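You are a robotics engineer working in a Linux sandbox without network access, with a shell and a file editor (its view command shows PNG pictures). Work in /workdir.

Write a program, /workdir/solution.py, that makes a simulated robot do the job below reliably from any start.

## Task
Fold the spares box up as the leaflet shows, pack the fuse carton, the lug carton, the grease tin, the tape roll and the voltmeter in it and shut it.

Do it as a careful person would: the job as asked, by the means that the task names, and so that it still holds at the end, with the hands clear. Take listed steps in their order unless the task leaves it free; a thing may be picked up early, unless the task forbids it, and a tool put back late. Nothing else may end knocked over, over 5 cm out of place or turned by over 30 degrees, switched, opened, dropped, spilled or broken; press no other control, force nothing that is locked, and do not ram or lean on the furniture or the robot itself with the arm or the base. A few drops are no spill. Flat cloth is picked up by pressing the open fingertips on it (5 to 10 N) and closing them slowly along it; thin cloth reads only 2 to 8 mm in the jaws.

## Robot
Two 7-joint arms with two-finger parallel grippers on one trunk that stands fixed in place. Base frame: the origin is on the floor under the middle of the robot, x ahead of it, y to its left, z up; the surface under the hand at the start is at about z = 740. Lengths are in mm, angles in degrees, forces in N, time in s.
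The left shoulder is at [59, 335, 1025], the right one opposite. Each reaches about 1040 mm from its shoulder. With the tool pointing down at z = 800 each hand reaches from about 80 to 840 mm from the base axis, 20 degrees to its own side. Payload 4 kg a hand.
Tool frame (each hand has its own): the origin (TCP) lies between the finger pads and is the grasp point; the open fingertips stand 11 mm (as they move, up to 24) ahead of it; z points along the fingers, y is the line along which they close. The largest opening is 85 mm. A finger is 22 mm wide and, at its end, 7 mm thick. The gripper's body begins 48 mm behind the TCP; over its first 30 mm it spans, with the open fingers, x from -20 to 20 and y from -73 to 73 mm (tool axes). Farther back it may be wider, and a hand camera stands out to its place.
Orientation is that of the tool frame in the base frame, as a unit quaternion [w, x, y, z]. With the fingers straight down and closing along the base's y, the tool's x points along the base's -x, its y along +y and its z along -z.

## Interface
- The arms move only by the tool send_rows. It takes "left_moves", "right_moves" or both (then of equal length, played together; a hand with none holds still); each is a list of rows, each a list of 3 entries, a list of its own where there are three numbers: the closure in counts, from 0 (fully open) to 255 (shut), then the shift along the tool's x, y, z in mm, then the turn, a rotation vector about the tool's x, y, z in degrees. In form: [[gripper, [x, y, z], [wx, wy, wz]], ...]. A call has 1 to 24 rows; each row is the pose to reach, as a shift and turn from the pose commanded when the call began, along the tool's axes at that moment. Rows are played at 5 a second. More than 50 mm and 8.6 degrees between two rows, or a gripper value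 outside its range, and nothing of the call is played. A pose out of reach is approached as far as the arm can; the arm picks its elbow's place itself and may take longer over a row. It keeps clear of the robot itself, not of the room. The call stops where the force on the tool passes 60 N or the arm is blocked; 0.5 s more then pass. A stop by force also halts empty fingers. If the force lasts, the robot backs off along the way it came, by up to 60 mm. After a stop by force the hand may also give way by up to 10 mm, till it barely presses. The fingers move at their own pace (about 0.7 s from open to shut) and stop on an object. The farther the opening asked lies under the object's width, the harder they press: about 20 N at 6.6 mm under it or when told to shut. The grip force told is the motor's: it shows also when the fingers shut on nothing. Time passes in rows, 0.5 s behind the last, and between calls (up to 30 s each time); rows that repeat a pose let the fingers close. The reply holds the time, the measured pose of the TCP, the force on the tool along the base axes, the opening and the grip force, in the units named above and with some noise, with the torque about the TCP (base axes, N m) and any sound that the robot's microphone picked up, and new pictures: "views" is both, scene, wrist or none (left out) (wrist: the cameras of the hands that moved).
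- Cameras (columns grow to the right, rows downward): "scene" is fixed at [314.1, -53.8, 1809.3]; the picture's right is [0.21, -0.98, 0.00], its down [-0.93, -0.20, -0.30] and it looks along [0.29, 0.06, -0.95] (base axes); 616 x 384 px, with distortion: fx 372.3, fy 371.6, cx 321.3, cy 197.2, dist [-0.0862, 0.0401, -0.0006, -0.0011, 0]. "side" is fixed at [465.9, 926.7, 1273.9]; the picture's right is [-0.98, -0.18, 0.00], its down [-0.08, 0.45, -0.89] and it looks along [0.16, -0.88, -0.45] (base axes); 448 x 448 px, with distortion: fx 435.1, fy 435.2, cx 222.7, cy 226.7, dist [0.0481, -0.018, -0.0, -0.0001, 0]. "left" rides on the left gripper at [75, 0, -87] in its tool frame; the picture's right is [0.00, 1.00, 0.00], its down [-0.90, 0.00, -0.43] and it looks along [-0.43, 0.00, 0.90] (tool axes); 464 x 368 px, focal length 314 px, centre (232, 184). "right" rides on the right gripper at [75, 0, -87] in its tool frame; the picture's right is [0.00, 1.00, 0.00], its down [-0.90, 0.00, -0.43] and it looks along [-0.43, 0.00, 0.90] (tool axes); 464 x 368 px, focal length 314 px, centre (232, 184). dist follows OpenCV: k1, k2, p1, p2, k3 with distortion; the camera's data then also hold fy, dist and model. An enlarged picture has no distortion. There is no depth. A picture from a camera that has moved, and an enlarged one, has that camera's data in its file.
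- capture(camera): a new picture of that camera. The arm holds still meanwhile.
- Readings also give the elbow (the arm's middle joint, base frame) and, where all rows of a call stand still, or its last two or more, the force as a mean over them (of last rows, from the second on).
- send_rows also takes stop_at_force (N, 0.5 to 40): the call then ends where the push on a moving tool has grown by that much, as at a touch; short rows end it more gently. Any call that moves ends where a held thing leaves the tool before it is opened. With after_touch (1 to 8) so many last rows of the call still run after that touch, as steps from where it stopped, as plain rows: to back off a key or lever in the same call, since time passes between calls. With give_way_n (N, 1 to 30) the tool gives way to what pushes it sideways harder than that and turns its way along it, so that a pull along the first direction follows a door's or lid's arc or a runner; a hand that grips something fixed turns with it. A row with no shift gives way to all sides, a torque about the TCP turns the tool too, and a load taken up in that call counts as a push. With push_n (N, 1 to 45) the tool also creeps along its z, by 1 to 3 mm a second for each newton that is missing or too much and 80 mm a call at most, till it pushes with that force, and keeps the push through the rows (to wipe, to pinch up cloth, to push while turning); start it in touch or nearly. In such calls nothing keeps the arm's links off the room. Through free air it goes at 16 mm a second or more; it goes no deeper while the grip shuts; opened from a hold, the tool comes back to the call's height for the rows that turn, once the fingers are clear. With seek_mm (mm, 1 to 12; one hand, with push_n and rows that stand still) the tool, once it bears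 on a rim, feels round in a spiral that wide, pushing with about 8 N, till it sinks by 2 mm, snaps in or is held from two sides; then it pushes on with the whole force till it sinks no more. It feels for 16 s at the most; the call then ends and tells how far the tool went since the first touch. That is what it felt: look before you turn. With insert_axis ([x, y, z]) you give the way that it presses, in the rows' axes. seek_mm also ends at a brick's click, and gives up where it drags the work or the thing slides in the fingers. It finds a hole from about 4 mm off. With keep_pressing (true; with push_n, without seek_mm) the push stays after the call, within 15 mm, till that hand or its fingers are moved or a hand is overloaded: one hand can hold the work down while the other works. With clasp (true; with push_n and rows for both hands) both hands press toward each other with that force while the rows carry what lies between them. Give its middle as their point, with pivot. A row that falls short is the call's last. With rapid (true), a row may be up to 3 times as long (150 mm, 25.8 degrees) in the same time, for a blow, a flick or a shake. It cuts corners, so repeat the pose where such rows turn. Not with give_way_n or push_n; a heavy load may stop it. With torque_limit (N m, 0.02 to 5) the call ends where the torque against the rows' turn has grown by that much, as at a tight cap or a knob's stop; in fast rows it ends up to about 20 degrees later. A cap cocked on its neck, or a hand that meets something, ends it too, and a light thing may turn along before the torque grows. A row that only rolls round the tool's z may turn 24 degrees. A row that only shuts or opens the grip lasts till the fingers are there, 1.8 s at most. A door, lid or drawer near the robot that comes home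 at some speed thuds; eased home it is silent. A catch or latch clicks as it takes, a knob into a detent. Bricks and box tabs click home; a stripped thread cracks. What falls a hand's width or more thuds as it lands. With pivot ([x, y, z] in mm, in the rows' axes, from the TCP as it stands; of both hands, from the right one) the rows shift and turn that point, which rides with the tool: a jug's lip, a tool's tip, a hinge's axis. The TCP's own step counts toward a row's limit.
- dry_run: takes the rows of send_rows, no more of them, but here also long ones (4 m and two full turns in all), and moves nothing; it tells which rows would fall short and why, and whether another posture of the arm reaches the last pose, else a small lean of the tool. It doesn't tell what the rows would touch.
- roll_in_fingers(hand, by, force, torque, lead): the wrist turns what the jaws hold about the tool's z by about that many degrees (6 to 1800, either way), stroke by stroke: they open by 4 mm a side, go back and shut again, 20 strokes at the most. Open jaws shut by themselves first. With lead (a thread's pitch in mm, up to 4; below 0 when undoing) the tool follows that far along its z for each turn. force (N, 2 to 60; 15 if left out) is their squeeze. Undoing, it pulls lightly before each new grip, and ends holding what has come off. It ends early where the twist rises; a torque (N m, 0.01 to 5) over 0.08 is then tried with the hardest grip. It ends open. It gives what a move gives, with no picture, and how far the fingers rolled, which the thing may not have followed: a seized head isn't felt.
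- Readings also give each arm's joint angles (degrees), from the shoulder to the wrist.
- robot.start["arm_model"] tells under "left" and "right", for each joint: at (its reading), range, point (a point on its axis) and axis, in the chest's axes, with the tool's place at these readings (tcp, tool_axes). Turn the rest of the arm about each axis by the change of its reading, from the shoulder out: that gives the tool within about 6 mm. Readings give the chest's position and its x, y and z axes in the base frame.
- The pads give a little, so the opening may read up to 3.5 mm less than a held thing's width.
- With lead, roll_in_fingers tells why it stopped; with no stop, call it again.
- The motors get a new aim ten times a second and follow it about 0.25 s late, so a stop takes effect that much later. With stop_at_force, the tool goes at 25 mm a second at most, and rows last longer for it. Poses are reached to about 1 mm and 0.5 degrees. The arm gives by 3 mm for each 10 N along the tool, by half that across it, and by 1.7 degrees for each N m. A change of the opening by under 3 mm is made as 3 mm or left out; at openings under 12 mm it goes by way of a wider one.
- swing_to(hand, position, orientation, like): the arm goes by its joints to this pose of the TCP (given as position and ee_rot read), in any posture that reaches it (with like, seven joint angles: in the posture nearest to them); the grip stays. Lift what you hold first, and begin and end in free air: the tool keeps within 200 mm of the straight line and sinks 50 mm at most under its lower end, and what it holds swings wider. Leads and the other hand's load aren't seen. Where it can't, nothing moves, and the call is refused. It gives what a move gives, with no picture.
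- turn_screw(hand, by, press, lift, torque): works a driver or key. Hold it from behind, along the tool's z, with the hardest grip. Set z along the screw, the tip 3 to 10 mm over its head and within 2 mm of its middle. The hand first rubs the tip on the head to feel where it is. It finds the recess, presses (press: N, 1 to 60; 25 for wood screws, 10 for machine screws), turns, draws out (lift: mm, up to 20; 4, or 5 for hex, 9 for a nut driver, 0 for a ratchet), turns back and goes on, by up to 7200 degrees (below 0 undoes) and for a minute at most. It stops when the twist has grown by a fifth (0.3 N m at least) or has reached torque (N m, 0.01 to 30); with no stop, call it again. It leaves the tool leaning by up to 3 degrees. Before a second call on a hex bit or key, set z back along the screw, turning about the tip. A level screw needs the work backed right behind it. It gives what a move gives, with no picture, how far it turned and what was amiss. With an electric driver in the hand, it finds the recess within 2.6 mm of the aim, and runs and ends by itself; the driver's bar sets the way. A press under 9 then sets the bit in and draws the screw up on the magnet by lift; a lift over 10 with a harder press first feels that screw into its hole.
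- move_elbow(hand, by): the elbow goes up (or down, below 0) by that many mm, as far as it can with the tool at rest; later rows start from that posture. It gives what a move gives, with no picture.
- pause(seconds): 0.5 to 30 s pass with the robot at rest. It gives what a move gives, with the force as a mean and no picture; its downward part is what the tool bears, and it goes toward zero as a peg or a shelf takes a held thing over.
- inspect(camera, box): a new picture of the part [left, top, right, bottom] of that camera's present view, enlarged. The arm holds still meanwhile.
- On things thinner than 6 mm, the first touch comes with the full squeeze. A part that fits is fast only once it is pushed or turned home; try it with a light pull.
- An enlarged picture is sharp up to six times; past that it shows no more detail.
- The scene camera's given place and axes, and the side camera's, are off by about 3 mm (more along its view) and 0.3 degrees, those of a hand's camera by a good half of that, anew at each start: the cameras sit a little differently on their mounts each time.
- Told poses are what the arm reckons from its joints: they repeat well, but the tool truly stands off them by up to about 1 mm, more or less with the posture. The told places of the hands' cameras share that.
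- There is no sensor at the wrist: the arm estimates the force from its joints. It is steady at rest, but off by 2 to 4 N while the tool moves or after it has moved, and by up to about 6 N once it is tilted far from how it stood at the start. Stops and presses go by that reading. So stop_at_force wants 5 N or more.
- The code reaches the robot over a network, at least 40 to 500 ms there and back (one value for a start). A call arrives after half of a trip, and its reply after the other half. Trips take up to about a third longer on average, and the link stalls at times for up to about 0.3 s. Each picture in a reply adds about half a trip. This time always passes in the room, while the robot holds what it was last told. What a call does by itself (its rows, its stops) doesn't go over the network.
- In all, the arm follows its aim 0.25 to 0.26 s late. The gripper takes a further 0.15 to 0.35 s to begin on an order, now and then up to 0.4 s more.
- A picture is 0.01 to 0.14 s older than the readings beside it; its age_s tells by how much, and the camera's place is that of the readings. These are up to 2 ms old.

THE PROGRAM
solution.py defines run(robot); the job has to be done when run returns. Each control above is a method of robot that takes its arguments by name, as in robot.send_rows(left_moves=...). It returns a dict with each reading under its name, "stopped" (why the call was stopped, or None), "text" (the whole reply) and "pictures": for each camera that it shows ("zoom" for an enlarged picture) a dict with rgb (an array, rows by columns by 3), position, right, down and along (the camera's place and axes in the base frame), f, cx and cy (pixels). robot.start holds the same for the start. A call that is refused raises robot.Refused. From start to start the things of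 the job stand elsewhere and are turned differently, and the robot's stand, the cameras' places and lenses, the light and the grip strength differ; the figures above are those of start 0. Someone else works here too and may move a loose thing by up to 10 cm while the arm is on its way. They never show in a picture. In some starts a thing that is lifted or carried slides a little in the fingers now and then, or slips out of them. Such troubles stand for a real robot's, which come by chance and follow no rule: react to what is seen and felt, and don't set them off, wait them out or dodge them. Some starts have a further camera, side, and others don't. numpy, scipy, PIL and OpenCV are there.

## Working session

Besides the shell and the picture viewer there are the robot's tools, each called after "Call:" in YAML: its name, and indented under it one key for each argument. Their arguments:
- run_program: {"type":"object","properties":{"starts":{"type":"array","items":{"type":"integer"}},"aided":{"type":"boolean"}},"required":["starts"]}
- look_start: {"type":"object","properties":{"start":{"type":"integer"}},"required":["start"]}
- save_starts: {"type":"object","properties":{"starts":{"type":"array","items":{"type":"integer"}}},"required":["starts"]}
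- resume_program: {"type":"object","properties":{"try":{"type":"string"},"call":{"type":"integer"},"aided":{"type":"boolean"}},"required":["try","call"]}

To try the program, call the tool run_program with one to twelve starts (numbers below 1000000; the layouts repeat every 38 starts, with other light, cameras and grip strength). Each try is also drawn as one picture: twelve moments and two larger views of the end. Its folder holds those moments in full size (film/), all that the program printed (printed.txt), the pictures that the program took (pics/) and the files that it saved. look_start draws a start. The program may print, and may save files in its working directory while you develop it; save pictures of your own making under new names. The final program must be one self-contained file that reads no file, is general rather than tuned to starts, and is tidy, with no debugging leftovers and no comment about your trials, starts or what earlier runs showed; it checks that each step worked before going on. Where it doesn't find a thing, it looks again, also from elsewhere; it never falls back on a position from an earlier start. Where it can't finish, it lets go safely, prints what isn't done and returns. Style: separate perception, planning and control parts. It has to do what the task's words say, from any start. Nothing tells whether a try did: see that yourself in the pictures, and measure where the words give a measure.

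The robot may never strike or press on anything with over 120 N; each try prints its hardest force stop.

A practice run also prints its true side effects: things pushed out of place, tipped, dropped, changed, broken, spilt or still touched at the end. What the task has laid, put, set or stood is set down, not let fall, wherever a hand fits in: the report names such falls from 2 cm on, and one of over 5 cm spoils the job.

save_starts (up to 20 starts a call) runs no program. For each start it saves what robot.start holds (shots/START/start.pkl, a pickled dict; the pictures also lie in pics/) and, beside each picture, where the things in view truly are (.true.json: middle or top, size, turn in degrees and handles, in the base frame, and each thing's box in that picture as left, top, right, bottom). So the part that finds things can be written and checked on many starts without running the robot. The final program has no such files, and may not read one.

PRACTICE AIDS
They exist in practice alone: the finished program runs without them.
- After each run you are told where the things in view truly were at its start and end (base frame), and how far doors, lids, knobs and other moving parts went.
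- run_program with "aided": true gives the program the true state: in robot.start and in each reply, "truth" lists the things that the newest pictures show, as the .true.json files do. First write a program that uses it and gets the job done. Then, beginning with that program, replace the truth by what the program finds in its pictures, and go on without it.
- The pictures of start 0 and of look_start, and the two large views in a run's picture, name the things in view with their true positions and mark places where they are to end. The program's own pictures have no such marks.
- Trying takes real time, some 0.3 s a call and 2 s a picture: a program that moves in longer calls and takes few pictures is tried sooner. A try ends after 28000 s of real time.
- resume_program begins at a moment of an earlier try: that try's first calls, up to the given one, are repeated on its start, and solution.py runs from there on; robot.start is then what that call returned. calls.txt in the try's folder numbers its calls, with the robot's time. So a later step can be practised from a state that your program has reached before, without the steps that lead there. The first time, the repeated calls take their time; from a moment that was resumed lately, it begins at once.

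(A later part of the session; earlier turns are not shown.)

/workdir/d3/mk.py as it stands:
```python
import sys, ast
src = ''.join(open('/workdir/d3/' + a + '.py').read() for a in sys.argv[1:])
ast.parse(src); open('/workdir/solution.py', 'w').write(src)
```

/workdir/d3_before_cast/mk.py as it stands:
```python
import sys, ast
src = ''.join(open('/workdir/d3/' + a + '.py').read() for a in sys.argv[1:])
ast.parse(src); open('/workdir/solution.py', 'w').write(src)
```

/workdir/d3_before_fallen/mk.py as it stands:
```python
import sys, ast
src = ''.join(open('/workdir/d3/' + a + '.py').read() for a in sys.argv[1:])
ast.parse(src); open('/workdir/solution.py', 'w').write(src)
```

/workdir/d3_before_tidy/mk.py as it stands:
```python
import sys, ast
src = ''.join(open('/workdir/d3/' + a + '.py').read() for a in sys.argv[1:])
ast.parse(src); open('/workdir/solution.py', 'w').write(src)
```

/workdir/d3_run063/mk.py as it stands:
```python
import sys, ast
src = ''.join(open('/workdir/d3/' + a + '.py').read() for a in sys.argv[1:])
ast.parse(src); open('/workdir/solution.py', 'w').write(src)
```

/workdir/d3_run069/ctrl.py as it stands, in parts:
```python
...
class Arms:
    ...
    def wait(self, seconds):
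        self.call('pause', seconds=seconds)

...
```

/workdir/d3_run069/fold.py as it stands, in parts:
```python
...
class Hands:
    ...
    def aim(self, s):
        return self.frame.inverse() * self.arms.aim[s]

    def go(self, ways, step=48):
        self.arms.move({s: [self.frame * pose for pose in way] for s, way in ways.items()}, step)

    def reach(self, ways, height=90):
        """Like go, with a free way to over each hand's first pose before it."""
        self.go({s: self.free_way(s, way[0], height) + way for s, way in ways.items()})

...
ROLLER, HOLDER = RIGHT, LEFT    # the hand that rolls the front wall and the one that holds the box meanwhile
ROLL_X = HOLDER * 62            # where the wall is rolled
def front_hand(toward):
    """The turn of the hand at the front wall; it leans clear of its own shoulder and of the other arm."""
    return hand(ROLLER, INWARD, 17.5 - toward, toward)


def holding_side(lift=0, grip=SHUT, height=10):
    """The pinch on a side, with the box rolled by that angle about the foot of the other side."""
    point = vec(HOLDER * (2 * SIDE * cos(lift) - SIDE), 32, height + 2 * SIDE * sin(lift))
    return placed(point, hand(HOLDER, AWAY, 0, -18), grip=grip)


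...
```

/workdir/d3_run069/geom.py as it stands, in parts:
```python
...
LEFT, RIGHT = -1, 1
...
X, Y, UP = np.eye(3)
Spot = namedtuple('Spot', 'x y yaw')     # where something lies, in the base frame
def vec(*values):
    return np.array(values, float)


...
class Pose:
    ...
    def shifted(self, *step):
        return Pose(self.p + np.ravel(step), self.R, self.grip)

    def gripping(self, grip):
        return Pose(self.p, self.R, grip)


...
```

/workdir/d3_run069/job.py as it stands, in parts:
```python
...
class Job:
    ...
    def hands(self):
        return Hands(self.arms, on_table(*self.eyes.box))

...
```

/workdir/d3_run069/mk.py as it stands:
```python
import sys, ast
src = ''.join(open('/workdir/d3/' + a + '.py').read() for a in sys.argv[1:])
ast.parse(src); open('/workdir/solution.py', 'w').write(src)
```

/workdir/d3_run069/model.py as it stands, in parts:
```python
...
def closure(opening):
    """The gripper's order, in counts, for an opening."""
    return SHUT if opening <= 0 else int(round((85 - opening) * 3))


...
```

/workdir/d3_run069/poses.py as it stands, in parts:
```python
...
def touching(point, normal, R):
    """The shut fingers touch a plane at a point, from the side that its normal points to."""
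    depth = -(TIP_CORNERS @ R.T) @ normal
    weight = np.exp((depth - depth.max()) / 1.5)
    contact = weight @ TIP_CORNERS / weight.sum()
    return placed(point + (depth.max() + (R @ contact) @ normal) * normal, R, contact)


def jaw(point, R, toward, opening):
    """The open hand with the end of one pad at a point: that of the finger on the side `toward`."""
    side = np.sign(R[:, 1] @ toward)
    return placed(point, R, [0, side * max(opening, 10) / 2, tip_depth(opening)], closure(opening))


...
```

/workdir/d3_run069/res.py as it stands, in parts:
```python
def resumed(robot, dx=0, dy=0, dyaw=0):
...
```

View /workdir/tmp/a.png

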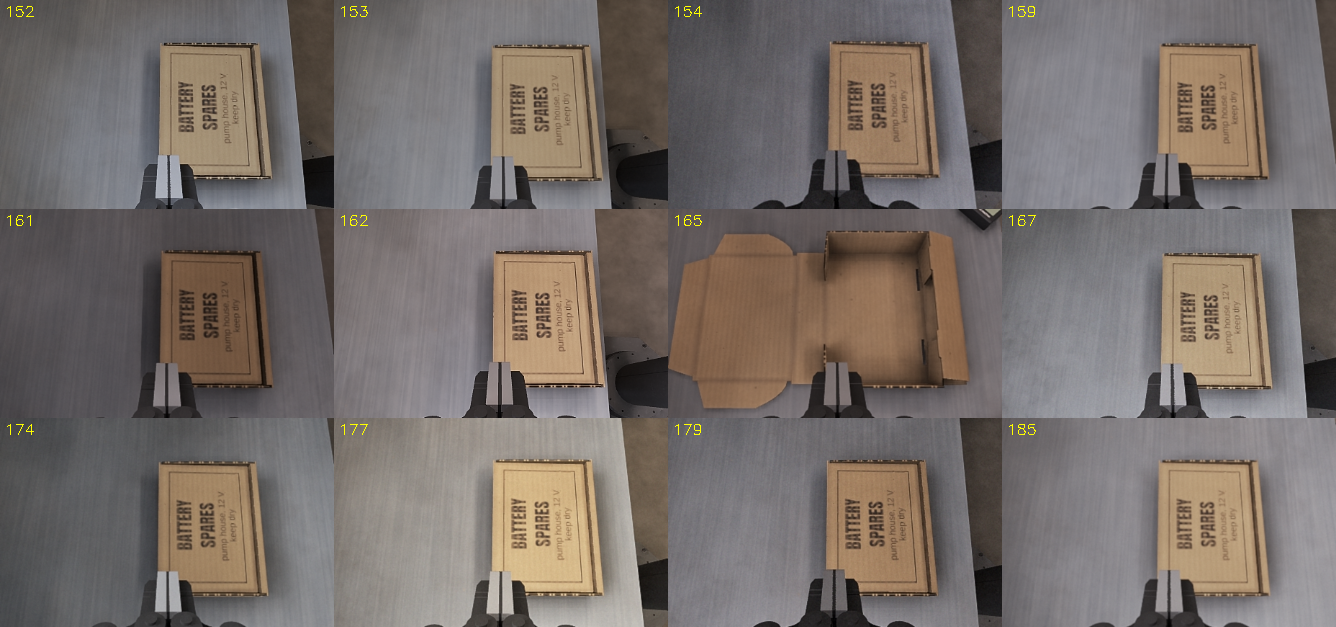

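```bash
cd /workdir; cat d3/ctrl.py d3/poses.py d3/res.py d3/r2.py d3/r3.py d3/dbg.py d3/dbg2.py; cat tmp/lg.sh
```

```text
# ======================================================================== control

GRIP_ROWS = 7       # rows that the fingers may need to follow an order
TOUCH = 12          # the force in N that counts as a touch


class Blocked(Exception):
    """A move ended early: something was in the way, or a pose was out of reach."""


class Arms:
    """Moves the hands through poses of the base frame and keeps track of what they were last told."""

    def __init__(self, robot):
        self.robot, self.reply, self.clicks = robot, robot.start, 0
        self.aim = {s: self.measured(s).gripping(closure(min(85, self.opening(s)))) for s in NAME}

    def measured(self, s):
        w, x, y, z = self.reply[NAME[s] + '_ee_rot']
        return Pose(self.reply[NAME[s] + '_position'], Rotation.from_quat([x, y, z, w]).as_matrix())

    def force(self, s):
        return vec(*self.reply[NAME[s] + '_contact_force'])

    def opening(self, s):
        return self.reply[NAME[s] + '_opening']

    def joints(self, s):
        return vec(*self.reply[NAME[s] + '_joint angles'])

    def call(self, control, **arguments):
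        """Use one of the robot's controls, keep its readings and count the clicks that it heard."""
        self.reply = getattr(self.robot, control)(**arguments)
        self.clicks += sum(line.count('click') for line in self.reply['text'].split('\n') if 'heard' in line)

    def wait(self, seconds):
        self.call('pause', seconds=seconds)

    def picture(self, camera):
        return self.robot.capture(camera=camera)['pictures'][camera]

    def drop_drift(self):
        """In free air a hand is where it was told to be, so a difference is an error of the reckoning."""
        for s in NAME:
            if np.linalg.norm(self.measured(s).p - self.aim[s].p) > 3:
                self.aim[s] = self.measured(s).gripping(self.aim[s].grip)

    def rows(self, s, way, step=48):
        """The way cut into rows that are short enough."""
        rows, a = [], self.aim[s]
        for b in way:
            turn, shift = rotvec(a.R.T @ b.R), b.p - a.p
            only_rolls = np.linalg.norm(shift) < 0.01 and np.hypot(*turn[:2]) < 0.01
            count = max(np.linalg.norm(shift) / step, np.linalg.norm(turn) / (23 if only_rolls else 8.4))
            count = max(1, int(np.ceil(count - 1e-6)))
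            grip = a.grip if b.grip is None else b.grip
            rows += [Pose(a.p + shift * k, a.R @ rotation(turn * k), grip) for k in np.arange(1, count + 1) / count]
            a = rows[-1]
        return rows

    def move(self, ways, step=48):
        """Play a way for one hand, or for each at the same time; card that slips in the jaws doesn't end it."""
        rows = {s: self.rows(s, way, step) for s, way in ways.items()}
        for _ in range(12):
            count = max(map(len, rows.values()))
            rows = {s: r + [r[-1]] * (count - len(r)) for s, r in rows.items()}
            aims = dict(self.aim)
            played = self.send({s: r[:24] for s, r in rows.items()})
            if played == count:
                return
            rest = {s: rows[s][played:] if s in rows else [aims[s]] for s in NAME
                    if s in rows or self.reply['stopped']}
            rows = {s: self.rows(s, way, step) for s, way in rest.items()}
        raise Blocked('the move keeps being stopped')

    def feel(self, s, pose):
        """Move one hand slowly toward a pose till it touches something; returns how far it fell short."""
        try:
            self.send({s: self.rows(s, [pose], 12)}, stop_at_force=TOUCH)
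        except Blocked:
            pass
        return np.linalg.norm(self.aim[s].p - pose.p)

    def send(self, rows, **options):
        """Play one call; returns how many of its rows are done."""
        moves = {}
        for s, poses in rows.items():
            steps = [self.aim[s].inverse() * pose for pose in poses]
            moves[NAME[s] + '_moves'] = [[q.grip, q.p.tolist(), rotvec(q.R).tolist()] for q in steps]
        self.call('send_rows', **moves, **options)
        played, stopped = len(poses), self.reply['stopped']
        if stopped:
            row = re.search(r'row (\d+)', stopped)
            played = int(row.group(1)) - 1 if row else 0
        for s in NAME:
            told = rows[s][min(played, len(poses) - 1)] if s in rows else self.aim[s]
            short = NAME[s] + ' hand out of reach' in self.reply['text']
            self.aim[s] = self.measured(s).gripping(told.grip) if stopped or short else told
        if stopped and 'left the tool' not in stopped:
            raise Blocked(stopped.split(';')[0])
        if 'out of reach' in self.reply['text']:
            raise Blocked('a pose is out of reach')
        return played

    def swing(self, s, pose, like):
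        """Take up the pose, in free air, in the posture nearest to those joint angles."""
        x, y, z, w = Rotation.from_matrix(pose.R).as_quat()
        try:
            self.call('swing_to', hand=NAME[s], position=pose.p.tolist(), orientation=[w, x, y, z], like=list(like))
        except self.robot.Refused:
            return
        self.aim[s] = self.measured(s).gripping(self.aim[s].grip) if self.reply['stopped'] else pose


# ======================================================================== planning: hand poses


def hand(s, heading, side=0, toward=0):
    """The turn of a hand that leans to its own side and toward the robot, with its camera at that heading."""
    x = vec(-sin(s * heading), cos(heading), 0)
    return rotation(Y * s * side) @ rotation(X * toward) @ np.column_stack([x, np.cross(x, UP), -UP])


def lean_and_heading(s, R):
    """A hand's turn, split into its lean, as a rotation vector, and its camera's heading."""
    axis = np.cross(R[:, 2], UP)
    size = max(np.linalg.norm(axis), 1e-9)
    lean = axis / size * np.degrees(np.arctan2(size, -R[2, 2]))
    x = rotation(-lean) @ R[:, 0]
    return lean, wrap(s * np.degrees(np.arctan2(-x[0], x[1])) - 40) + 40


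def placed(point, R, tool_point=TIP, grip=SHUT):
    """The hand with that turn and with a point of its own frame at a point."""
    return Pose(point - R @ np.asarray(tool_point, float), R, grip)


def touching(point, normal, R):
    """The shut fingers touch a plane at a point, from the side that its normal points to."""
    depth = -(TIP_CORNERS @ R.T) @ normal
    weight = np.exp((depth - depth.max()) / 1.5)
    contact = weight @ TIP_CORNERS / weight.sum()
    return placed(point + (depth.max() + (R @ contact) @ normal) * normal, R, contact)


def jaw(point, R, toward, opening):
    """The open hand with the end of one pad at a point: that of the finger on the side `toward`."""
    side = np.sign(R[:, 1] @ toward)
    return placed(point, R, [0, side * max(opening, 10) / 2, tip_depth(opening)], closure(opening))


def grounded(pose, height):
    """The shut hand shifted up or down till its lowest corner is at that height."""
    return pose.shifted(0, 0, height - pose.at(TIP_CORNERS)[:, 2].min())


def pressing(point, R, depth=13):
    """Poses that set the shut fingers on a point; the arm's give turns the depth into a steady push."""
    touch = touching(point, UP, R)
    return [touch.shifted(0, 0, z) for z in (12, 2, -depth / 2, -depth)]


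class Crease:
    """A crease through a point; its panel lies along `flat` at 0 degrees and along `raised` at 90."""

    def __init__(self, point, flat, raised=UP):
        self.point, self.flat, self.raised = vec(*point), flat, raised

    def outward(self, angle):
        return sin(angle) * self.flat - cos(angle) * self.raised

    def at(self, angle, radius, gap=0.0):
        """A point on the panel's outer face, or that far off it."""
        along = cos(angle) * self.flat + sin(angle) * self.raised
        return self.point + radius * along + (CARD / 2 + gap) * self.outward(angle)

    def push(self, angle, radius, R, gap=0.0):
        """The shut hand against the panel's outer face."""
        return touching(self.at(angle, radius, gap), self.outward(angle), R)


def transit(s, here, there, height):
    """A way up, round and across to a place over `there`, with the fingertips at least that high.

    The hand rolls the way that its last joint allows. Between leans of different directions
    it stands upright, which keeps the wrist from flipping over.
    """
    here, there = (pose.shifted(0, 0, max(0, height - pose.at(TIP)[2])) for pose in (here, there))
    (lean, first), (new_lean, last) = lean_and_heading(s, here.R), lean_and_heading(s, there.R)
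    way = [here]
    if abs(last - first) > 15:
        way += [Pose(here.p, rotation(lean) @ hand(s, h), there.grip) for h in span(first, last, 92)[1:]]
    sizes = np.linalg.norm(lean), np.linalg.norm(new_lean)
    if min(sizes) > 15 and lean @ new_lean < 0.5 * sizes[0] * sizes[1]:
        way.append(Pose((here.p + there.p) / 2, hand(s, last), there.grip))
    return way + [there]


def resumed(robot, dx=0, dy=0, dyaw=0):
    job = Job(robot); remember(robot.start)
    for c in ('left', 'right', 'scene'): job.arms.picture(c)
    T, tb = _tr(); e = job.eyes
    e.box = Spot(tb.x + dx, tb.y + dy, tb.yaw + dyaw); e.angles = {k[11:]: t['now'] for k, t in T.items() if 'now' in t}
    e.spares = {k: Spot(*T[k]['centre'][:2], T[k]['yaw']) for k in SPARES if k in T}
    job.arms.aim = {s: p.gripping(SHUT if job.arms.opening(s) < 2 else p.grip) for s, p in job.arms.aim.items()}
    return job

def run(robot):
    job = resumed(robot); arms = job.arms; e = job.eyes
    print('true', e.box)
    e.box = Spot(498, -83.75, 270.0); hands = job.hands
    def at(y, z, lean, opening=42):
        return jaw(vec(ROLL_X, y, z + abs(2.5 - lean / 7)), front_hand(lean), -Y, opening)
    arms.aim[RIGHT] = hands.frame * at(-75.3, 6, 0)
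    arms.wait(0.5)
    squeeze = [at(-75.5, z, 0, opening) for opening, z in ((36, 6), (30, 6), (24, 7), (18, 8), (12, 8), (2, 8))]
    for pose in squeeze: hands.go({RIGHT: [pose] * 4})
    for depth in (4, 6, 8, 10, 4): hands.go({RIGHT: [squeeze[-1].shifted(0, 0, -depth)] * 2})
    for opening in (13, 45): hands.go({RIGHT: [squeeze[-1].shifted(0, 0, -4).gripping(closure(opening))] * 5})
    hands.reach({ROLLER: [touching(vec(0, -70, 56), UP, front_hand(0))]}, 75)
    for z in (48, 42, 36, 31, 60): hands.go({ROLLER: [touching(vec(0, -70, z), UP, front_hand(0))]})

def run(robot):
    arms = Arms(robot); remember(robot.start)
    for c in ('left', 'right', 'scene'): arms.picture(c)
    arms.wait(0.5)
    print(robot.start['text'][-300:])
    print(ang(list(D['truth'].values())))

import pickle, time
np.set_printoptions(precision=1, suppress=True, linewidth=200)
D = dict(n=0, truth={}, looks=0, log=open('log.txt', 'w'), t0=time.time(), aims={})
def note(*a):
    line = ' '.join(re.sub(r'np\.float64\(([^)]*)\)', r'\1', re.sub(r'(\d\.\d)\d+', r'\1', str(x))) for x in a)
    print(line, file=D['log'], flush=True)
def ang(T):
    return ' '.join(f"{''.join(w[0] for w in t['name'][11:].split())}={t['now']:.0f}" for t in T if 'now' in t and abs(t['now']) > 1.4) + ''.join(f" B{t['centre'][0]:.0f},{t['centre'][1]:.0f},{t['centre'][2]:.0f}/{t['yaw']:.0f}/{t['tilt']}" for t in T if t['name'] == 'spares box')
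def remember(r):
    for t in r.get('truth') or []: D['truth'][t['name']] = t
_call, _picture, _send = Arms.call, Arms.picture, Arms.send
def _logged(arms, control, **kw):
    _call(arms, control, **kw); r = arms.reply; D['n'] += 1; remember(r)
    t = D['truth'].get('spares box'); B = on_table(*t['centre'][:2], t['yaw']) if t else D.get('frame', Pose([0, 0, 740], np.eye(3)))
    out = f"#{D['n']} {r['time_s']:.0f}s {control[:5]}"
    for s in NAME:
        m = B.inverse() * arms.measured(s); F = B.R.T @ arms.force(s)
        out += f" {NAME[s][0].upper()}({','.join(f'{v:.0f}' for v in m.at([0,0,23.6]))}) F({','.join(f'{v:.0f}' for v in F)})" + (f" op{arms.opening(s):.0f}" if 1 < arms.opening(s) < 84 else '') + ' j' + ','.join(f'{v:.0f}' for v in arms.joints(s)[[2, 4, 5, 6]]) + ' E' + ','.join(f'{v:.0f}' for v in r[NAME[s] + '_elbow'])
    extra = [l[:170] for l in r['text'].split('\n') if l and not l.startswith(('left_', 'right_', 'time_s', 'chest', 'left joints', 'right joints', 'stopped in', 'stops so', 'all rows', 'played', 'done', 'truth'))]
    line = ' '.join([out, ang(r.get('truth') or []), (r['stopped'] or '')[:140], *extra])
    print(line, file=D['log'], flush=True)
    if r['stopped'] or 'out of reach' in r['text'] or 'leant' in r['text']: print(line)
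def _shot(arms, camera):
    r = arms.robot.capture(camera=camera); D['n'] += 1; remember(r); D['last'] = r
    return r['pictures'][camera]
Arms.call, Arms.picture = _logged, _shot

# ---- development logging
def _tr():
    T = D['truth']; t = T.get('spares box')
    return T, (t and Spot(*t['centre'][:2], t['yaw']))
_short = lambda k: ''.join(w[0] for w in k.split())
_pic = Arms.picture
def _keep(arms, camera):
    p = _pic(arms, camera); D.setdefault('pics', {})[camera] = p; return p
Arms.picture = _keep
def _wrap_eyes(name):
    f = getattr(Eyes, name)
    def g(e, *a):
        prior = dict(box=e.box and tuple(e.box), angles=dict(e.angles), spares={k: tuple(v) for k, v in e.spares.items()})
        D['pics'] = {}; t0 = time.process_time(); D['q'] = []; r = f(e, *a); T, tb = _tr(); A = e.arms; D['looks'] += 1
        args = a if name != 'survey' else ()
        pickle.dump(dict(kind=name, args=args, pictures=D['pics'], truth=dict(T), prior=prior, call=D['n'], mounts=e.mounts, hands={s: (A.measured(s).p, A.measured(s).R, A.opening(s)) for s in NAME}), open(f"look{D['looks']:02d}.pkl", 'wb'))
        out = [f"look{D['looks']} #{D['n']} {A.reply['time_s']:.0f}s/{time.time() - D['t0']:.0f} {name}"]
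        def err(p, k):
            t = T.get(k); return f"({p.x:.0f},{p.y:.0f},{p.yaw:.0f})" + (f"e({p.x - t['centre'][0]:.0f},{p.y - t['centre'][1]:.0f},{wrap(p.yaw - t['yaw'], 180) * (k not in SPARES or not SPARES[k].round):.0f})" if t else '')
        if name in ('survey', 'look_at_box'): out.append('B' + (err(e.box, 'spares box') if e.box else '-'))
        if name == 'survey': out += [k[0] + err(p, k) for k, p in e.spares.items()] + ['S' + str(e.stand and np.round(e.stand))]
        if name == 'look_at_box': out += [r, 'q%d' % (100 * D['q'][-1])] + [f"{_short(k)}={e.angles.get(k, -99):.0f}" + (f"/{T['spares box ' + k]['now']:.0f}" if 'spares box ' + k in T else '') for k in a[0]]
        if name == 'look_at_spare': out += [NAME[a[0]], a[1], a[2], r and err(r, a[1]), 'q%d' % (100 * D['q'][-1]), 'op', A.opening(a[0])]
        if name == 'look_into_box': out += [r, ' '.join('%d' % (100 * q) for q in D['q'])]
        if name == 'calibrate': out += [e.mounts]
        note(*out, f'clicks={A.clicks}' if name == 'look_at_box' else '', f'[{time.process_time() - t0:.1f}]'); return r
    setattr(Eyes, name, g)
for _n in ('survey', 'calibrate', 'look_at_box', 'look_at_spare', 'look_into_box'): _wrap_eyes(_n)
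def _tap(name, pick=None):
    f = globals()[name]
    def g(*a, **k):
        if pick is None: note('>', name, *[x for x in a if isinstance(x, (int, float, str, Spot))])
        r = f(*a, **k)
        if pick is not None: D['q'].append(r[pick])
        elif r is not None: note('  =', r)
        return r
    globals()[name] = g
_tap('fit_box', 2)
_fs = Eyes.find_spare
def _fs2(e, *a):
    r = _fs(e, *a); D['q'].append(r[0]); return r
Eyes.find_spare = _fs2
for _n in 'plan_route plan_grasp parking slide_blank withdraw tilt_by_edge tilt_by_side fold_side fold_ear roll_front_wall squeeze_front_wall press_tabs fold_flap fold_wing lower_lid tuck_flap'.split(): _tap(_n)
_dd = Arms.drop_drift
def _dd2(arms):
    note('  drift', *[np.linalg.norm(arms.measured(s).p - arms.aim[s].p) for s in NAME]); _dd(arms)
Arms.drop_drift = _dd2
sed 's/ j[-0-9,]* E[-0-9,]*//g; s/ [lr]be=[-0-9]*//g; s/; the commanded.*one//; s/send_ //' $(ls -d /workdir/runs/$1*)/log.txt | cut -c1-${2:-190}
```

```bash
cd /workdir; cat d3/model.py; cat d3/geom.py
```

```text
# ======================================================================== models

CARD = 3.0          # thickness of the card
SIDE = 101.5        # the creases round the base lie at x = +-SIDE and y = +-END
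END = 74.0
RIM = 48.3          # height of the rolled front wall
LID_CREASE = 119.1
FLAP_CREASE = 256.8
WING_CREASE = 97.0
MIDDLE = vec(0, 61, 0)      # middle of the flat blank
SQUARE = -90.0              # the yaw at which the lid points away from the robot

Panel = namedtuple('Panel', 'parent crease flat outline')


def symmetric(half):
    """An outline from its right half."""
    return half + [(-x, y) for x, y in reversed(half)]


def strip(width, near, far):
    """The rectangle from x = -width to width and from y = near to far."""
    return symmetric([(width, near), (width, far)])


def blank_panels():
    """Each panel with its parent, a point of its crease, the way it lies from there, and its flat outline."""
    panels = {
        'base': Panel(None, None, None, strip(SIDE, -END, END)),
        'front wall': Panel('base', (0, -END), -Y, strip(103.3, -END, -119.3)),
        'wall top': Panel('front wall', (0, -119.3), -Y, strip(99, -119.3, -125.9)),
        'inner wall': Panel('wall top', (0, -125.9), -Y, symmetric(
            [(99, -125.9), (96, -170.3), (73, -170.3), (71, -173.3), (39, -173.3), (37, -170.3)])),
        'back wall': Panel('base', (0, END), Y, strip(101.8, END, LID_CREASE)),
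        'lid': Panel('back wall', (0, LID_CREASE), Y, strip(98, LID_CREASE, 258)),
        'lid flap': Panel('lid', (0, FLAP_CREASE), Y, symmetric([(92.8, FLAP_CREASE), (80.7, 295.7)])),
    }
    for s, name in NAME.items():
        def mirrored(*points):
            return [(s * x, y) for x, y in points]
        panels[name + ' side'] = Panel('base', (s * SIDE, 0), s * X, mirrored(
            (SIDE, -71), (147.3, -71), (147.3, 71), (SIDE, 71)))
        panels[name + ' front ear'] = Panel(name + ' side', (0, -70.7), -Y, mirrored(
            (105.2, -70.7), (145.7, -70.7), (145.7, -109.5), (135.5, -130), (105.2, -130)))
        panels[name + ' back ear'] = Panel(name + ' side', (0, 70.5), Y, mirrored(
            (105.2, 70.5), (145.7, 70.5), (145.7, 104), (135.5, 124.3), (105.2, 124.3)))
        panels[name + ' lid wing'] = Panel('lid', (s * WING_CREASE, 0), s * X, mirrored(
            (97, 126.5), (104, 128), (115, 134), (125, 146), (134.8, 165), (134.8, 237), (97, 251.9)))
    return panels


PANELS = blank_panels()
CREASES = [name for name in PANELS if name != 'base']


def folded(angles):
    """Where the flat blank's points go, panel by panel, in the box's frame."""
    poses = {'base': Pose(np.zeros(3), np.eye(3))}
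    for name in CREASES:
        parent, crease, flat, _ = PANELS[name]
        poses[name] = poses[parent]
        if angles.get(name):
            poses[name] = poses[parent] * hinged(vec(*crease, CARD / 2), np.cross(flat, UP), angles[name])
    return poses


# A spare's size, its place and yaw in the box, and the jaws' direction from its length; in packing order.
# The places leave room for the fingers beside the walls and beside the spares that are packed earlier.
Spare = namedtuple('Spare', 'length width height round place yaw jaws')
SPARES = {
    'fuse carton': Spare(66, 40, 18, False, (45, -33), 0, 0),
    'lug carton': Spare(70, 38, 20, False, (-43, -33.5), 0, 0),
    'grease tin': Spare(48, 48, 19, True, (-60, 28), 50, 0),
    'tape roll': Spare(52, 52, 19, True, (-4.5, 30), 136, 0),
    'voltmeter': Spare(58, 36, 20, False, (60, 25), 90, 90),
}

# The spares that show neither colour nor marks when upside down, and how much lighter than the table they then are.
UNDERSIDES = {'grease tin': 0.3, 'voltmeter': -0.75}

# The display and the lettering on the voltmeter's dark top: half length, edges across, and paleness.
VOLTMETER_FACE = [(22.3, -6, 13.3, 1.0), (20, -14, -9.5, 0.6)]

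# The leaflet's stand: its width and depth, its sheet's lean, and the dark drawings low on the sheet.
# Its frame has the origin at the right end of the front edge, with x along that edge.
STAND = (420, 193)
SHEET_LEAN = 30
DRAWINGS = [[(60, 15), (153, 15), (153, 84), (60, 84)],
            [(253, 52), (330, 85), (369, 50), (369, 40), (293, 14), (253, 42)],
            [(12, 148), (70, 170), (102, 140), (102, 130), (42, 110), (12, 137)]]

OPEN, SHUT = 0, 255
TIP = vec(0, 0, 23.6)       # the end of the shut fingers in the tool's frame, and their corners
TIP_CORNERS = np.array([[x, y, z] for x in (-11, 11) for y, z in ((-13, 18), (-4.3, 23.6), (4.3, 23.6), (13, 18))])
INWARD, AWAY, OUTWARD = 90, 0, -90      # where a hand's camera faces


def closure(opening):
    """The gripper's order, in counts, for an opening."""
    return SHUT if opening <= 0 else int(round((85 - opening) * 3))


def tip_depth(opening):
    """How far the fingertips stand ahead of the TCP at this opening."""
    return np.sqrt(57 ** 2 - (opening / 2 - 6.4) ** 2) - 33

"""Folds the spares box as its leaflet shows, packs the five spares and shuts it.

Parts: geometry, models, perception, planning, control, and the job itself.
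Lengths are in mm and angles in degrees. The box's frame has its origin on the table under
the middle of the base, y toward the lid, x to the right and z up.
"""
import contextlib
import itertools
import re
from collections import namedtuple

import cv2
import numpy as np
from scipy.spatial.transform import Rotation

# ======================================================================== geometry

LEFT, RIGHT = -1, 1
NAME = {LEFT: 'left', RIGHT: 'right'}
TABLE = 740.0
X, Y, UP = np.eye(3)
Spot = namedtuple('Spot', 'x y yaw')     # where something lies, in the base frame


def vec(*values):
    return np.array(values, float)


def sin(deg):
    return np.sin(np.radians(deg))


def cos(deg):
    return np.cos(np.radians(deg))


def wrap(deg, period=360):
    """The equivalent angle nearest to zero."""
    return (deg + period / 2) % period - period / 2


def span(first, last, step):
    """Evenly spaced values from first to last, at most a step apart."""
    return np.linspace(first, last, 1 + max(1, int(np.ceil(abs(last - first) / step))))


def rotation(vector):
    return Rotation.from_rotvec(np.radians(vector)).as_matrix()


def rotvec(R):
    return np.degrees(Rotation.from_matrix(R).as_rotvec())


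class Pose:
    """A rigid placement; that of a hand may also carry the closure of its jaws."""

    def __init__(self, p, R, grip=None):
        self.p, self.R, self.grip = np.asarray(p, float), R, grip

    def __mul__(self, other):
        return Pose(self.at(other.p), self.R @ other.R, other.grip)

    def inverse(self):
        return Pose(-self.R.T @ self.p, self.R.T)

    def at(self, points):
        return self.p + np.asarray(points, float) @ self.R.T

    def shifted(self, *step):
        return Pose(self.p + np.ravel(step), self.R, self.grip)

    def gripping(self, grip):
        return Pose(self.p, self.R, grip)


def on_table(x, y, yaw):
    return Pose([x, y, TABLE], rotation(UP * yaw))


def apart(a, b):
    return np.hypot(a.x - b.x, a.y - b.y)


def hinged(point, axis, angle):
    """The motion that turns space about an axis through a point."""
    R = rotation(np.asarray(axis, float) * angle)
    return Pose(point - R @ np.asarray(point, float), R)
```

```bash
cd /workdir; ls runs | tail -20; cat tmp/fw.py; sh tmp/lg.sh 073 220; cat runs/069_start165/calls.txt | sed -n 88,175p | cut -c1-170
```

```text
068_start64
068_start75
068_start93
068_start96
069_start152
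069_start153
069_start154
069_start159
069_start161
069_start162
069_start165
069_start167
069_start174
069_start177
069_start179
069_start185
070_start165
071_start165
072_start165
073_start165
import glob, re
for f in sorted(glob.glob('/workdir/runs/0[4-9]*_start*/log.txt')):
    L = open(f).read().split('\n')
    for i, l in enumerate(L):
        if l.startswith('> press_tabs'):
            rows = [x for x in L[max(0, i - 2):i + 2] if x.startswith('#')]
            if len(rows) < 3: continue
            def g(l):
                m = re.search(r'R\(([-\d,]+)\) F\(([-\d,]+)\)( op\d+)?', l); a = dict(re.findall(r' (iw|wt|fw)=(-?\d+)', l))
                return f"{m.group(1)} F{m.group(2)}{m.group(3) or ''} {a.get('fw')}/{a.get('wt')}/{a.get('iw')}"
            st = 'S' if 'left the tool' in L[i - 3] else ' '
            print(f.split('/')[3], st, g(rows[0]), '|', g(rows[1]), '|', rows[2].count('click'))
#4 300s pause L(-102,32,10) F(-0,-2,24) op3 R(-65,-55,7) F(0,-0,1) op42 lfe=90 ls=90 iw=81 fw=88 wt=50 rs=85 B499,-86,741/-90/0 
#5 301s L(-102,32,10) F(-0,-2,24) op3 R(-64,-59,7) F(0,-1,-0) op34 lfe=90 ls=90 iw=105 fw=88 wt=39 rs=85 B499,-86,742/-90/0 
#6 304s L(-102,32,10) F(2,1,2) op3 R(-64,-61,8) F(-1,-0,1) op31 lfe=90 ls=90 iw=101 fw=88 wt=50 rs=86 B499,-86,742/-90/0 stopped in row 4 (right hand): the held thing left the tool
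#7 305s L(-102,32,10) F(3,2,1) op3 R(-64,-60,8) F(-1,-1,1) op31 lfe=90 ls=90 iw=100 fw=88 wt=50 rs=86 B499,-86,742/-90/0 
#8 307s L(-102,32,11) F(2,2,2) op3 R(-64,-64,10) F(-0,0,-1) op22 lfe=90 ls=91 iw=109 fw=89 wt=55 rs=87 B499,-86,745/-90/2 
#9 309s L(-102,32,10) F(2,2,3) op3 R(-64,-67,11) F(-0,-0,-3) op16 lfe=90 ls=92 iw=111 fw=89 wt=60 rs=88 B499,-86,747/-90/3 
#10 310s L(-102,32,10) F(2,2,3) op3 R(-65,-70,12) F(-0,1,-3) op11 lfe=90 ls=92 iw=114 fw=90 wt=64 rs=88 B499,-86,747/-90/3 
#11 312s L(-102,32,10) F(2,1,3) op3 R(-64,-71,11) F(-1,1,-2) op9 lfe=90 ls=92 iw=114 fw=90 wt=66 rs=88 B499,-86,746/-90/2 
#12 313s L(-102,33,10) F(2,1,2) op3 R(-64,-70,10) F(0,1,2) op9 lfe=90 ls=92 iw=114 fw=90 wt=66 rs=88 B499,-86,745/-90/2 
#13 314s L(-102,33,10) F(2,1,2) op3 R(-64,-70,10) F(1,1,6) op9 lfe=90 ls=92 iw=114 fw=90 wt=66 rs=88 B499,-86,745/-90/2 
#14 315s L(-102,33,10) F(2,1,2) op3 R(-64,-70,10) F(3,-1,9) op9 lfe=90 ls=92 iw=114 fw=90 wt=66 rs=88 B499,-86,744/-90/2 
#15 316s L(-102,33,10) F(2,2,2) op3 R(-64,-70,9) F(2,-0,11) op9 lfe=90 ls=91 iw=114 fw=90 wt=66 rs=88 B499,-86,743/-90/1 
#16 318s L(-102,32,10) F(1,1,2) op3 R(-64,-70,9) F(0,0,1) op9 lfe=90 ls=90 iw=114 fw=90 wt=66 rs=88 B499,-86,743/-90/1 
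#17 320s L(-102,32,10) F(2,-0,2) op3 R(-64,-71,8) F(-1,2,-1) op14 lfe=90 ls=90 iw=110 fw=90 wt=67 rs=88 B499,-86,742/-90/0 
#18 322s L(-102,32,10) F(2,0,1) op3 R(-64,-70,9) F(-1,1,-0) op46 lfe=90 ls=90 fw=88 iw=95 wt=60 rs=88 B499,-86,742/-90/0 
#19 326s L(-102,32,10) F(1,1,2) op3 R(-13,-72,60) F(0,0,-1) iw=71 ls=90 wt=40 fw=51 lfe=87 rs=84 B500,-86,742/-90/0 
#20 327s L(-102,32,10) F(2,2,1) op3 R(-13,-72,53) F(-0,1,2) iw=79 ls=90 wt=43 fw=48 lfe=87 rs=88 B500,-86,741/-90/0 
#21 328s L(-102,32,10) F(2,2,1) op3 R(-13,-70,51) F(2,1,11) iw=80 ls=90 wt=44 fw=49 lfe=88 rs=90 B500,-86,741/-90/0 
#22 328s L(-102,32,10) F(3,3,-1) op3 R(-13,-70,51) F(4,-1,24) iw=80 ls=90 wt=44 fw=49 lfe=89 rs=90 B500,-86,741/-90/0 
#23 329s L(-102,32,10) F(2,3,-1) op3 R(-13,-70,51) F(7,-3,36) iw=80 ls=90 wt=44 fw=50 lfe=92 rs=90 B500,-86,741/-90/0 
#24 330s L(-102,32,10) F(2,1,1) op3 R(-12,-72,64) F(-1,-0,-2) iw=69 ls=90 wt=38 fw=49 lfe=88 rs=85 B499,-86,742/-90/0 
88 204.4 s pause
89 206.1 s send_rows
90 209.8 s send_rows
91 210.0 s capture
92 210.4 s capture
93 212.7 s swing_to
94 215.3 s swing_to
95 220.5 s send_rows
96 221.9 s send_rows
97 225.1 s send_rows
98 230.7 s send_rows
99 232.4 s send_rows
100 235.2 s pause
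101 237.3 s send_rows
102 241.8 s send_rows
103 247.3 s send_rows
104 250.5 s send_rows
105 254.4 s send_rows
106 256.1 s send_rows
107 257.1 s send_rows
108 259.2 s send_rows
109 262.4 s send_rows
110 266.8 s send_rows
111 267.0 s capture
112 267.4 s capture
113 270.0 s swing_to
114 271.7 s swing_to
115 276.1 s send_rows
116 277.6 s send_rows
117 280.7 s send_rows
118 286.2 s send_rows
119 287.9 s send_rows
120 290.7 s pause
121 293.6 s send_rows
122 297.3 s send_rows
123 301.3 s send_rows
124 304.1 s send_rows
125 308.8 s send_rows
126 313.0 s send_rows
127 314.4 s send_rows
128 319.8 s send_rows
129 320.0 s capture
130 320.4 s capture
131 322.1 s swing_to
132 323.1 s swing_to
133 327.6 s send_rows
134 329.1 s send_rows
135 330.2 s send_rows
136 333.9 s send_rows
137 337.1 s send_rows
138 340.7 s send_rows
139 345.0 s send_rows
140 349.1 s send_rows
141 350.6 s send_rows
142 355.3 s send_rows
143 355.6 s capture
144 356.1 s capture
145 357.8 s swing_to
146 358.9 s swing_to
147 363.3 s send_rows
148 364.8 s send_rows
149 365.9 s send_rows
150 369.7 s send_rows
151 375.3 s send_rows
152 380.2 s send_rows
153 384.4 s send_rows
154 385.8 s send_rows
155 390.6 s send_rows
156 390.8 s capture
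157 391.1 s capture
158 392.8 s swing_to
159 393.9 s swing_to
160 398.3 s send_rows
161 399.8 s send_rows
162 400.9 s send_rows
163 404.6 s send_rows
164 408.5 s send_rows
165 411.2 s send_rows
166 415.9 s send_rows
167 420.1 s send_rows
168 421.6 s send_rows
169 426.2 s send_rows
170 426.4 s capture
171 426.8 s capture
172 428.3 s send_rows
173 429.3 s send_rows
174 430.2 s send_rows
```

```bash
cd /workdir; cat > d3/r2.py <<'E'

def run(robot):
    job = resumed(robot); arms = job.arms; e = job.eyes
    e.box = Spot(498, -83.75, 270.0); hands = job.hands
    def at(y, z, lean, opening=42):
        return jaw(vec(ROLL_X, y, z + abs(2.5 - lean / 7)), front_hand(lean), -Y, opening)
    arms.aim[RIGHT] = hands.frame * at(-75.3, 6, 0)
    arms.aim[LEFT] = hands.frame * holding_side(height=-4)
    arms.wait(0.5)
    squeeze = [at(-75.5, z, 0, opening) for opening, z in ((36, 6), (30, 6), (24, 7), (18, 8), (12, 8), (2, 8))]
    hands.go({RIGHT: [pose for pose in squeeze for _ in range(4)]})
    for depth in (5, 10, 14, 18, 22, 26, 30, 4): hands.go({RIGHT: [squeeze[-1].shifted(0, 0, -depth)] * 2})
    for opening in (13, 45): hands.go({RIGHT: [squeeze[-1].shifted(0, 0, -4).gripping(closure(opening))] * 5})
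    hands.reach({ROLLER: [touching(vec(0, -70, 56), UP, front_hand(0))]}, 75)
    for z in (48, 42, 36, 31, 60): hands.go({ROLLER: [touching(vec(0, -70, z), UP, front_hand(0))]})
E
python d3/mk.py geom model see poses plan ctrl fold job dbg dbg2 res r2
```

```text
(no output)
```

Call:
resume_program:
  try: "069_start165"
  call: 122
  aided: true

```text
start 165: the program ran to its end; ended at 326 s after 21 calls; force stops 0; side effects: spares left side is still touched; picture: runs/074_start165/film.png
truly, at the start (base frame, mm): spares box middle [589.0, -6.0, 741.0], turned -145.0 degrees; fuse carton middle [425.0, 455.0, 749.0], turned -85.0 degrees; spares box inside top [590.0, -7.0, 743.0], turned -145.0 degrees; lug carton middle [538.0, 328.0, 750.0], turned -56.0 degrees; grease tin middle [426.0, 209.0, 749.0], turned -67.0 degrees; tape roll middle [328.0, 86.0, 749.0], turned 4.0 degrees; voltmeter middle [366.0, -142.0, 750.0], turned 131.0 degrees; spares box right side middle [487.0, -76.0, 741.0], turned to 0.0 degrees (shut 90.0, open 0.0); leaflet middle [785.0, 381.0, 873.0], turned -95.0 degrees; spares box right back ear middle [542.0, -155.0, 741.0], turned to 0.0 degrees (shut 90.0, open 0.0); spares box right front ear middle [431.0, 6.0, 741.0], turned to -0.0 degrees (shut 90.0, open 0.0); spares box front wall middle [534.0, 74.0, 741.0], turned to -0.0 degrees (shut 90.0, open 0.0); spares box back wall middle [644.0, -85.0, 741.0], turned to -0.0 degrees (shut 90.0, open 0.0); spares box right lid wing middle [604.0, -228.0, 741.0], turned to 0.0 degrees (shut 90.0, open 0.0); spares box wall top middle [519.0, 95.0, 741.0], turned to -0.0 degrees (shut 90.0, open 0.0); spares box inner wall middle [505.0, 116.0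, 741.0], turned to 0.0 degrees (shut 90.0, open 0.0)
truly, at the end (base frame, mm): spares box middle [500.0, -86.0, 741.0], turned -90.0 degrees; fuse carton middle [425.0, 455.0, 749.0], turned -85.0 degrees; spares box inside top [501.0, -86.0, 743.0], turned -90.0 degrees; lug carton middle [538.0, 328.0, 750.0], turned -56.0 degrees; grease tin middle [426.0, 209.0, 749.0], turned -67.0 degrees; tape roll middle [328.0, 86.0, 749.0], turned 4.0 degrees; voltmeter middle [327.0, -270.0, 750.0], turned 131.0 degrees; spares box wall top middle [429.0, -86.0, 787.0], turned to 84.6 degrees (shut 90.0, open 0.0); spares box left side middle [500.0, 16.0, 764.0], turned to 89.7 degrees (shut 90.0, open 0.0); spares box left back ear middle [572.0, -10.0, 764.0], turned to 88.2 degrees (shut 90.0, open 0.0); spares box inner wall middle [433.0, -86.0, 765.0], turned to 94.4 degrees (shut 90.0, open 0.0); spares box front wall middle [425.0, -86.0, 764.0], turned to 89.4 degrees (shut 90.0, open 0.0); spares box left front ear middle [429.0, -13.0, 764.0], turned to 89.6 degrees (shut 90.0, open 0.0); spares box back wall middle [597.0, -86.0, 742.0], turned to 0.2 degrees (shut 90.0, open 0.0); spares box right side middle [500.0, -188.0, 764.0], turned to 89.0 degrees (shut 90.0, open 0.0); spares box left lid wing middle [691.0, 28.0, 742.0], turned to 1.2 degrees (shut 90.0, open 0.0)
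truly, parts that move: spares box right side turns from 90 (shut) to 0 (open) degrees: 0 at the start, 0 to 89 on the way, 89 at the end; spares box right back ear turns from 90 (shut) to 0 (open) degrees: 0 at the start, 0 to 0 on the way, 0 at the end; spares box right front ear turns from 90 (shut) to 0 (open) degrees: -0 at the start, -0 to 90.9 on the way, 90.2 at the end; spares box front wall turns from 90 (shut) to 0 (open) degrees: -0 at the start, -0 to 90.6 on the way, 89.4 at the end; spares box back wall turns from 90 (shut) to 0 (open) degrees: -0 at the start, -0 to 0.2 on the way, 0.2 at the end; spares box right lid wing turns from 90 (shut) to 0 (open) degrees: 0 at the start, 0 to 0 on the way, 0 at the end; spares box wall top turns from 90 (shut) to 0 (open) degrees: -0 at the start, -0 to 84.6 on the way, 84.6 at the end; spares box inner wall turns from 90 (shut) to 0 (open) degrees: 0 at the start, 0 to 114.7 on the way, 94.4 at the end
```

```bash
cd /workdir; sh tmp/lg.sh 074 220
```

```text
#4 300s pause L(-102,32,10) F(-0,-2,24) op3 R(-65,-55,7) F(0,-0,1) op42 lfe=90 ls=90 iw=81 fw=88 wt=50 rs=85 B499,-86,741/-90/0 
#5 305s L(-102,32,10) F(0,-1,24) op3 R(-64,-71,10) F(-2,3,-2) op9 lfe=90 ls=91 iw=115 fw=90 wt=65 rs=88 B500,-86,743/-90/1 
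#6 306s L(-102,32,10) F(1,-1,23) op3 R(-65,-71,10) F(2,2,8) op9 lfe=90 ls=90 iw=115 fw=90 wt=65 rs=88 B500,-86,742/-90/0 
#7 307s L(-102,33,10) F(1,-1,23) op3 R(-64,-70,9) F(5,-1,17) op9 lfe=90 ls=90 iw=115 fw=90 wt=65 rs=88 B499,-86,742/-90/0 
#8 309s L(-102,33,10) F(1,-0,23) op3 R(-64,-70,9) F(7,-3,26) op9 lfe=90 ls=90 iw=115 fw=90 wt=65 rs=88 B499,-86,741/-90/0 
#9 310s L(-102,33,10) F(1,-0,23) op3 R(-65,-70,9) F(7,-3,34) op9 lfe=90 ls=90 iw=114 fw=90 wt=66 rs=88 B499,-86,741/-90/0 
#10 311s L(-102,33,10) F(1,0,22) op3 R(-65,-70,9) F(8,-5,43) op9 lfe=90 ls=90 iw=112 fw=90 wt=68 rs=88 B499,-86,741/-90/0 
#11 312s L(-102,32,10) F(1,1,22) op3 R(-65,-71,8) F(9,-7,48) op10 lfe=90 ls=90 iw=108 fw=90 wt=72 rs=88 B500,-86,741/-90/0 
#12 313s L(-102,32,10) F(1,1,22) op3 R(-65,-71,6) F(10,-8,54) op10 lfe=90 ls=90 iw=101 fw=90 wt=79 rs=89 B500,-86,741/-90/0 
#13 314s L(-102,32,10) F(0,-1,23) op3 R(-65,-71,6) F(-2,3,1) op9 lfe=90 ls=90 iw=100 fw=90 wt=80 rs=89 B500,-86,742/-90/0  heard: click, click
#14 316s L(-102,32,10) F(0,-0,23) op3 R(-64,-72,7) F(-0,1,2) op13 lfe=90 ls=90 iw=100 fw=90 wt=78 rs=89 B500,-86,741/-90/0 
#15 318s L(-102,32,10) F(0,-0,23) op3 R(-64,-72,6) F(0,-1,-2) op45 lfe=90 ls=90 fw=90 iw=100 wt=78 rs=89 B500,-86,741/-90/0 
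#16 321s L(-102,32,10) F(0,-0,23) op3 R(-13,-73,58) F(0,-0,0) wt=78 ls=90 iw=100 fw=90 lfe=90 rs=89 B500,-86,741/-90/0 
#17 322s L(-102,32,10) F(1,-0,22) op3 R(-12,-71,53) F(2,-0,3) wt=78 ls=90 iw=100 fw=90 lfe=90 rs=89 B500,-86,741/-90/0 
#18 323s L(-102,32,10) F(1,0,23) op3 R(-12,-71,52) F(4,-2,15) wt=78 ls=90 iw=100 fw=90 lfe=90 rs=89 B500,-86,741/-90/0 
#19 324s L(-102,32,10) F(1,0,22) op3 R(-12,-70,51) F(7,-5,28) wt=80 ls=90 iw=99 fw=91 lfe=90 rs=89 B500,-86,741/-90/0 
#20 325s L(-102,32,10) F(1,1,22) op3 R(-12,-70,51) F(7,-5,37) wt=84 ls=90 iw=95 fw=91 lfe=90 rs=89 B500,-86,741/-90/0 
#21 326s L(-102,32,10) F(1,-0,22) op3 R(-12,-72,63) F(0,0,-1) wt=85 ls=90 iw=94 fw=89 lfe=90 rs=89 B500,-86,741/-90/0 
```

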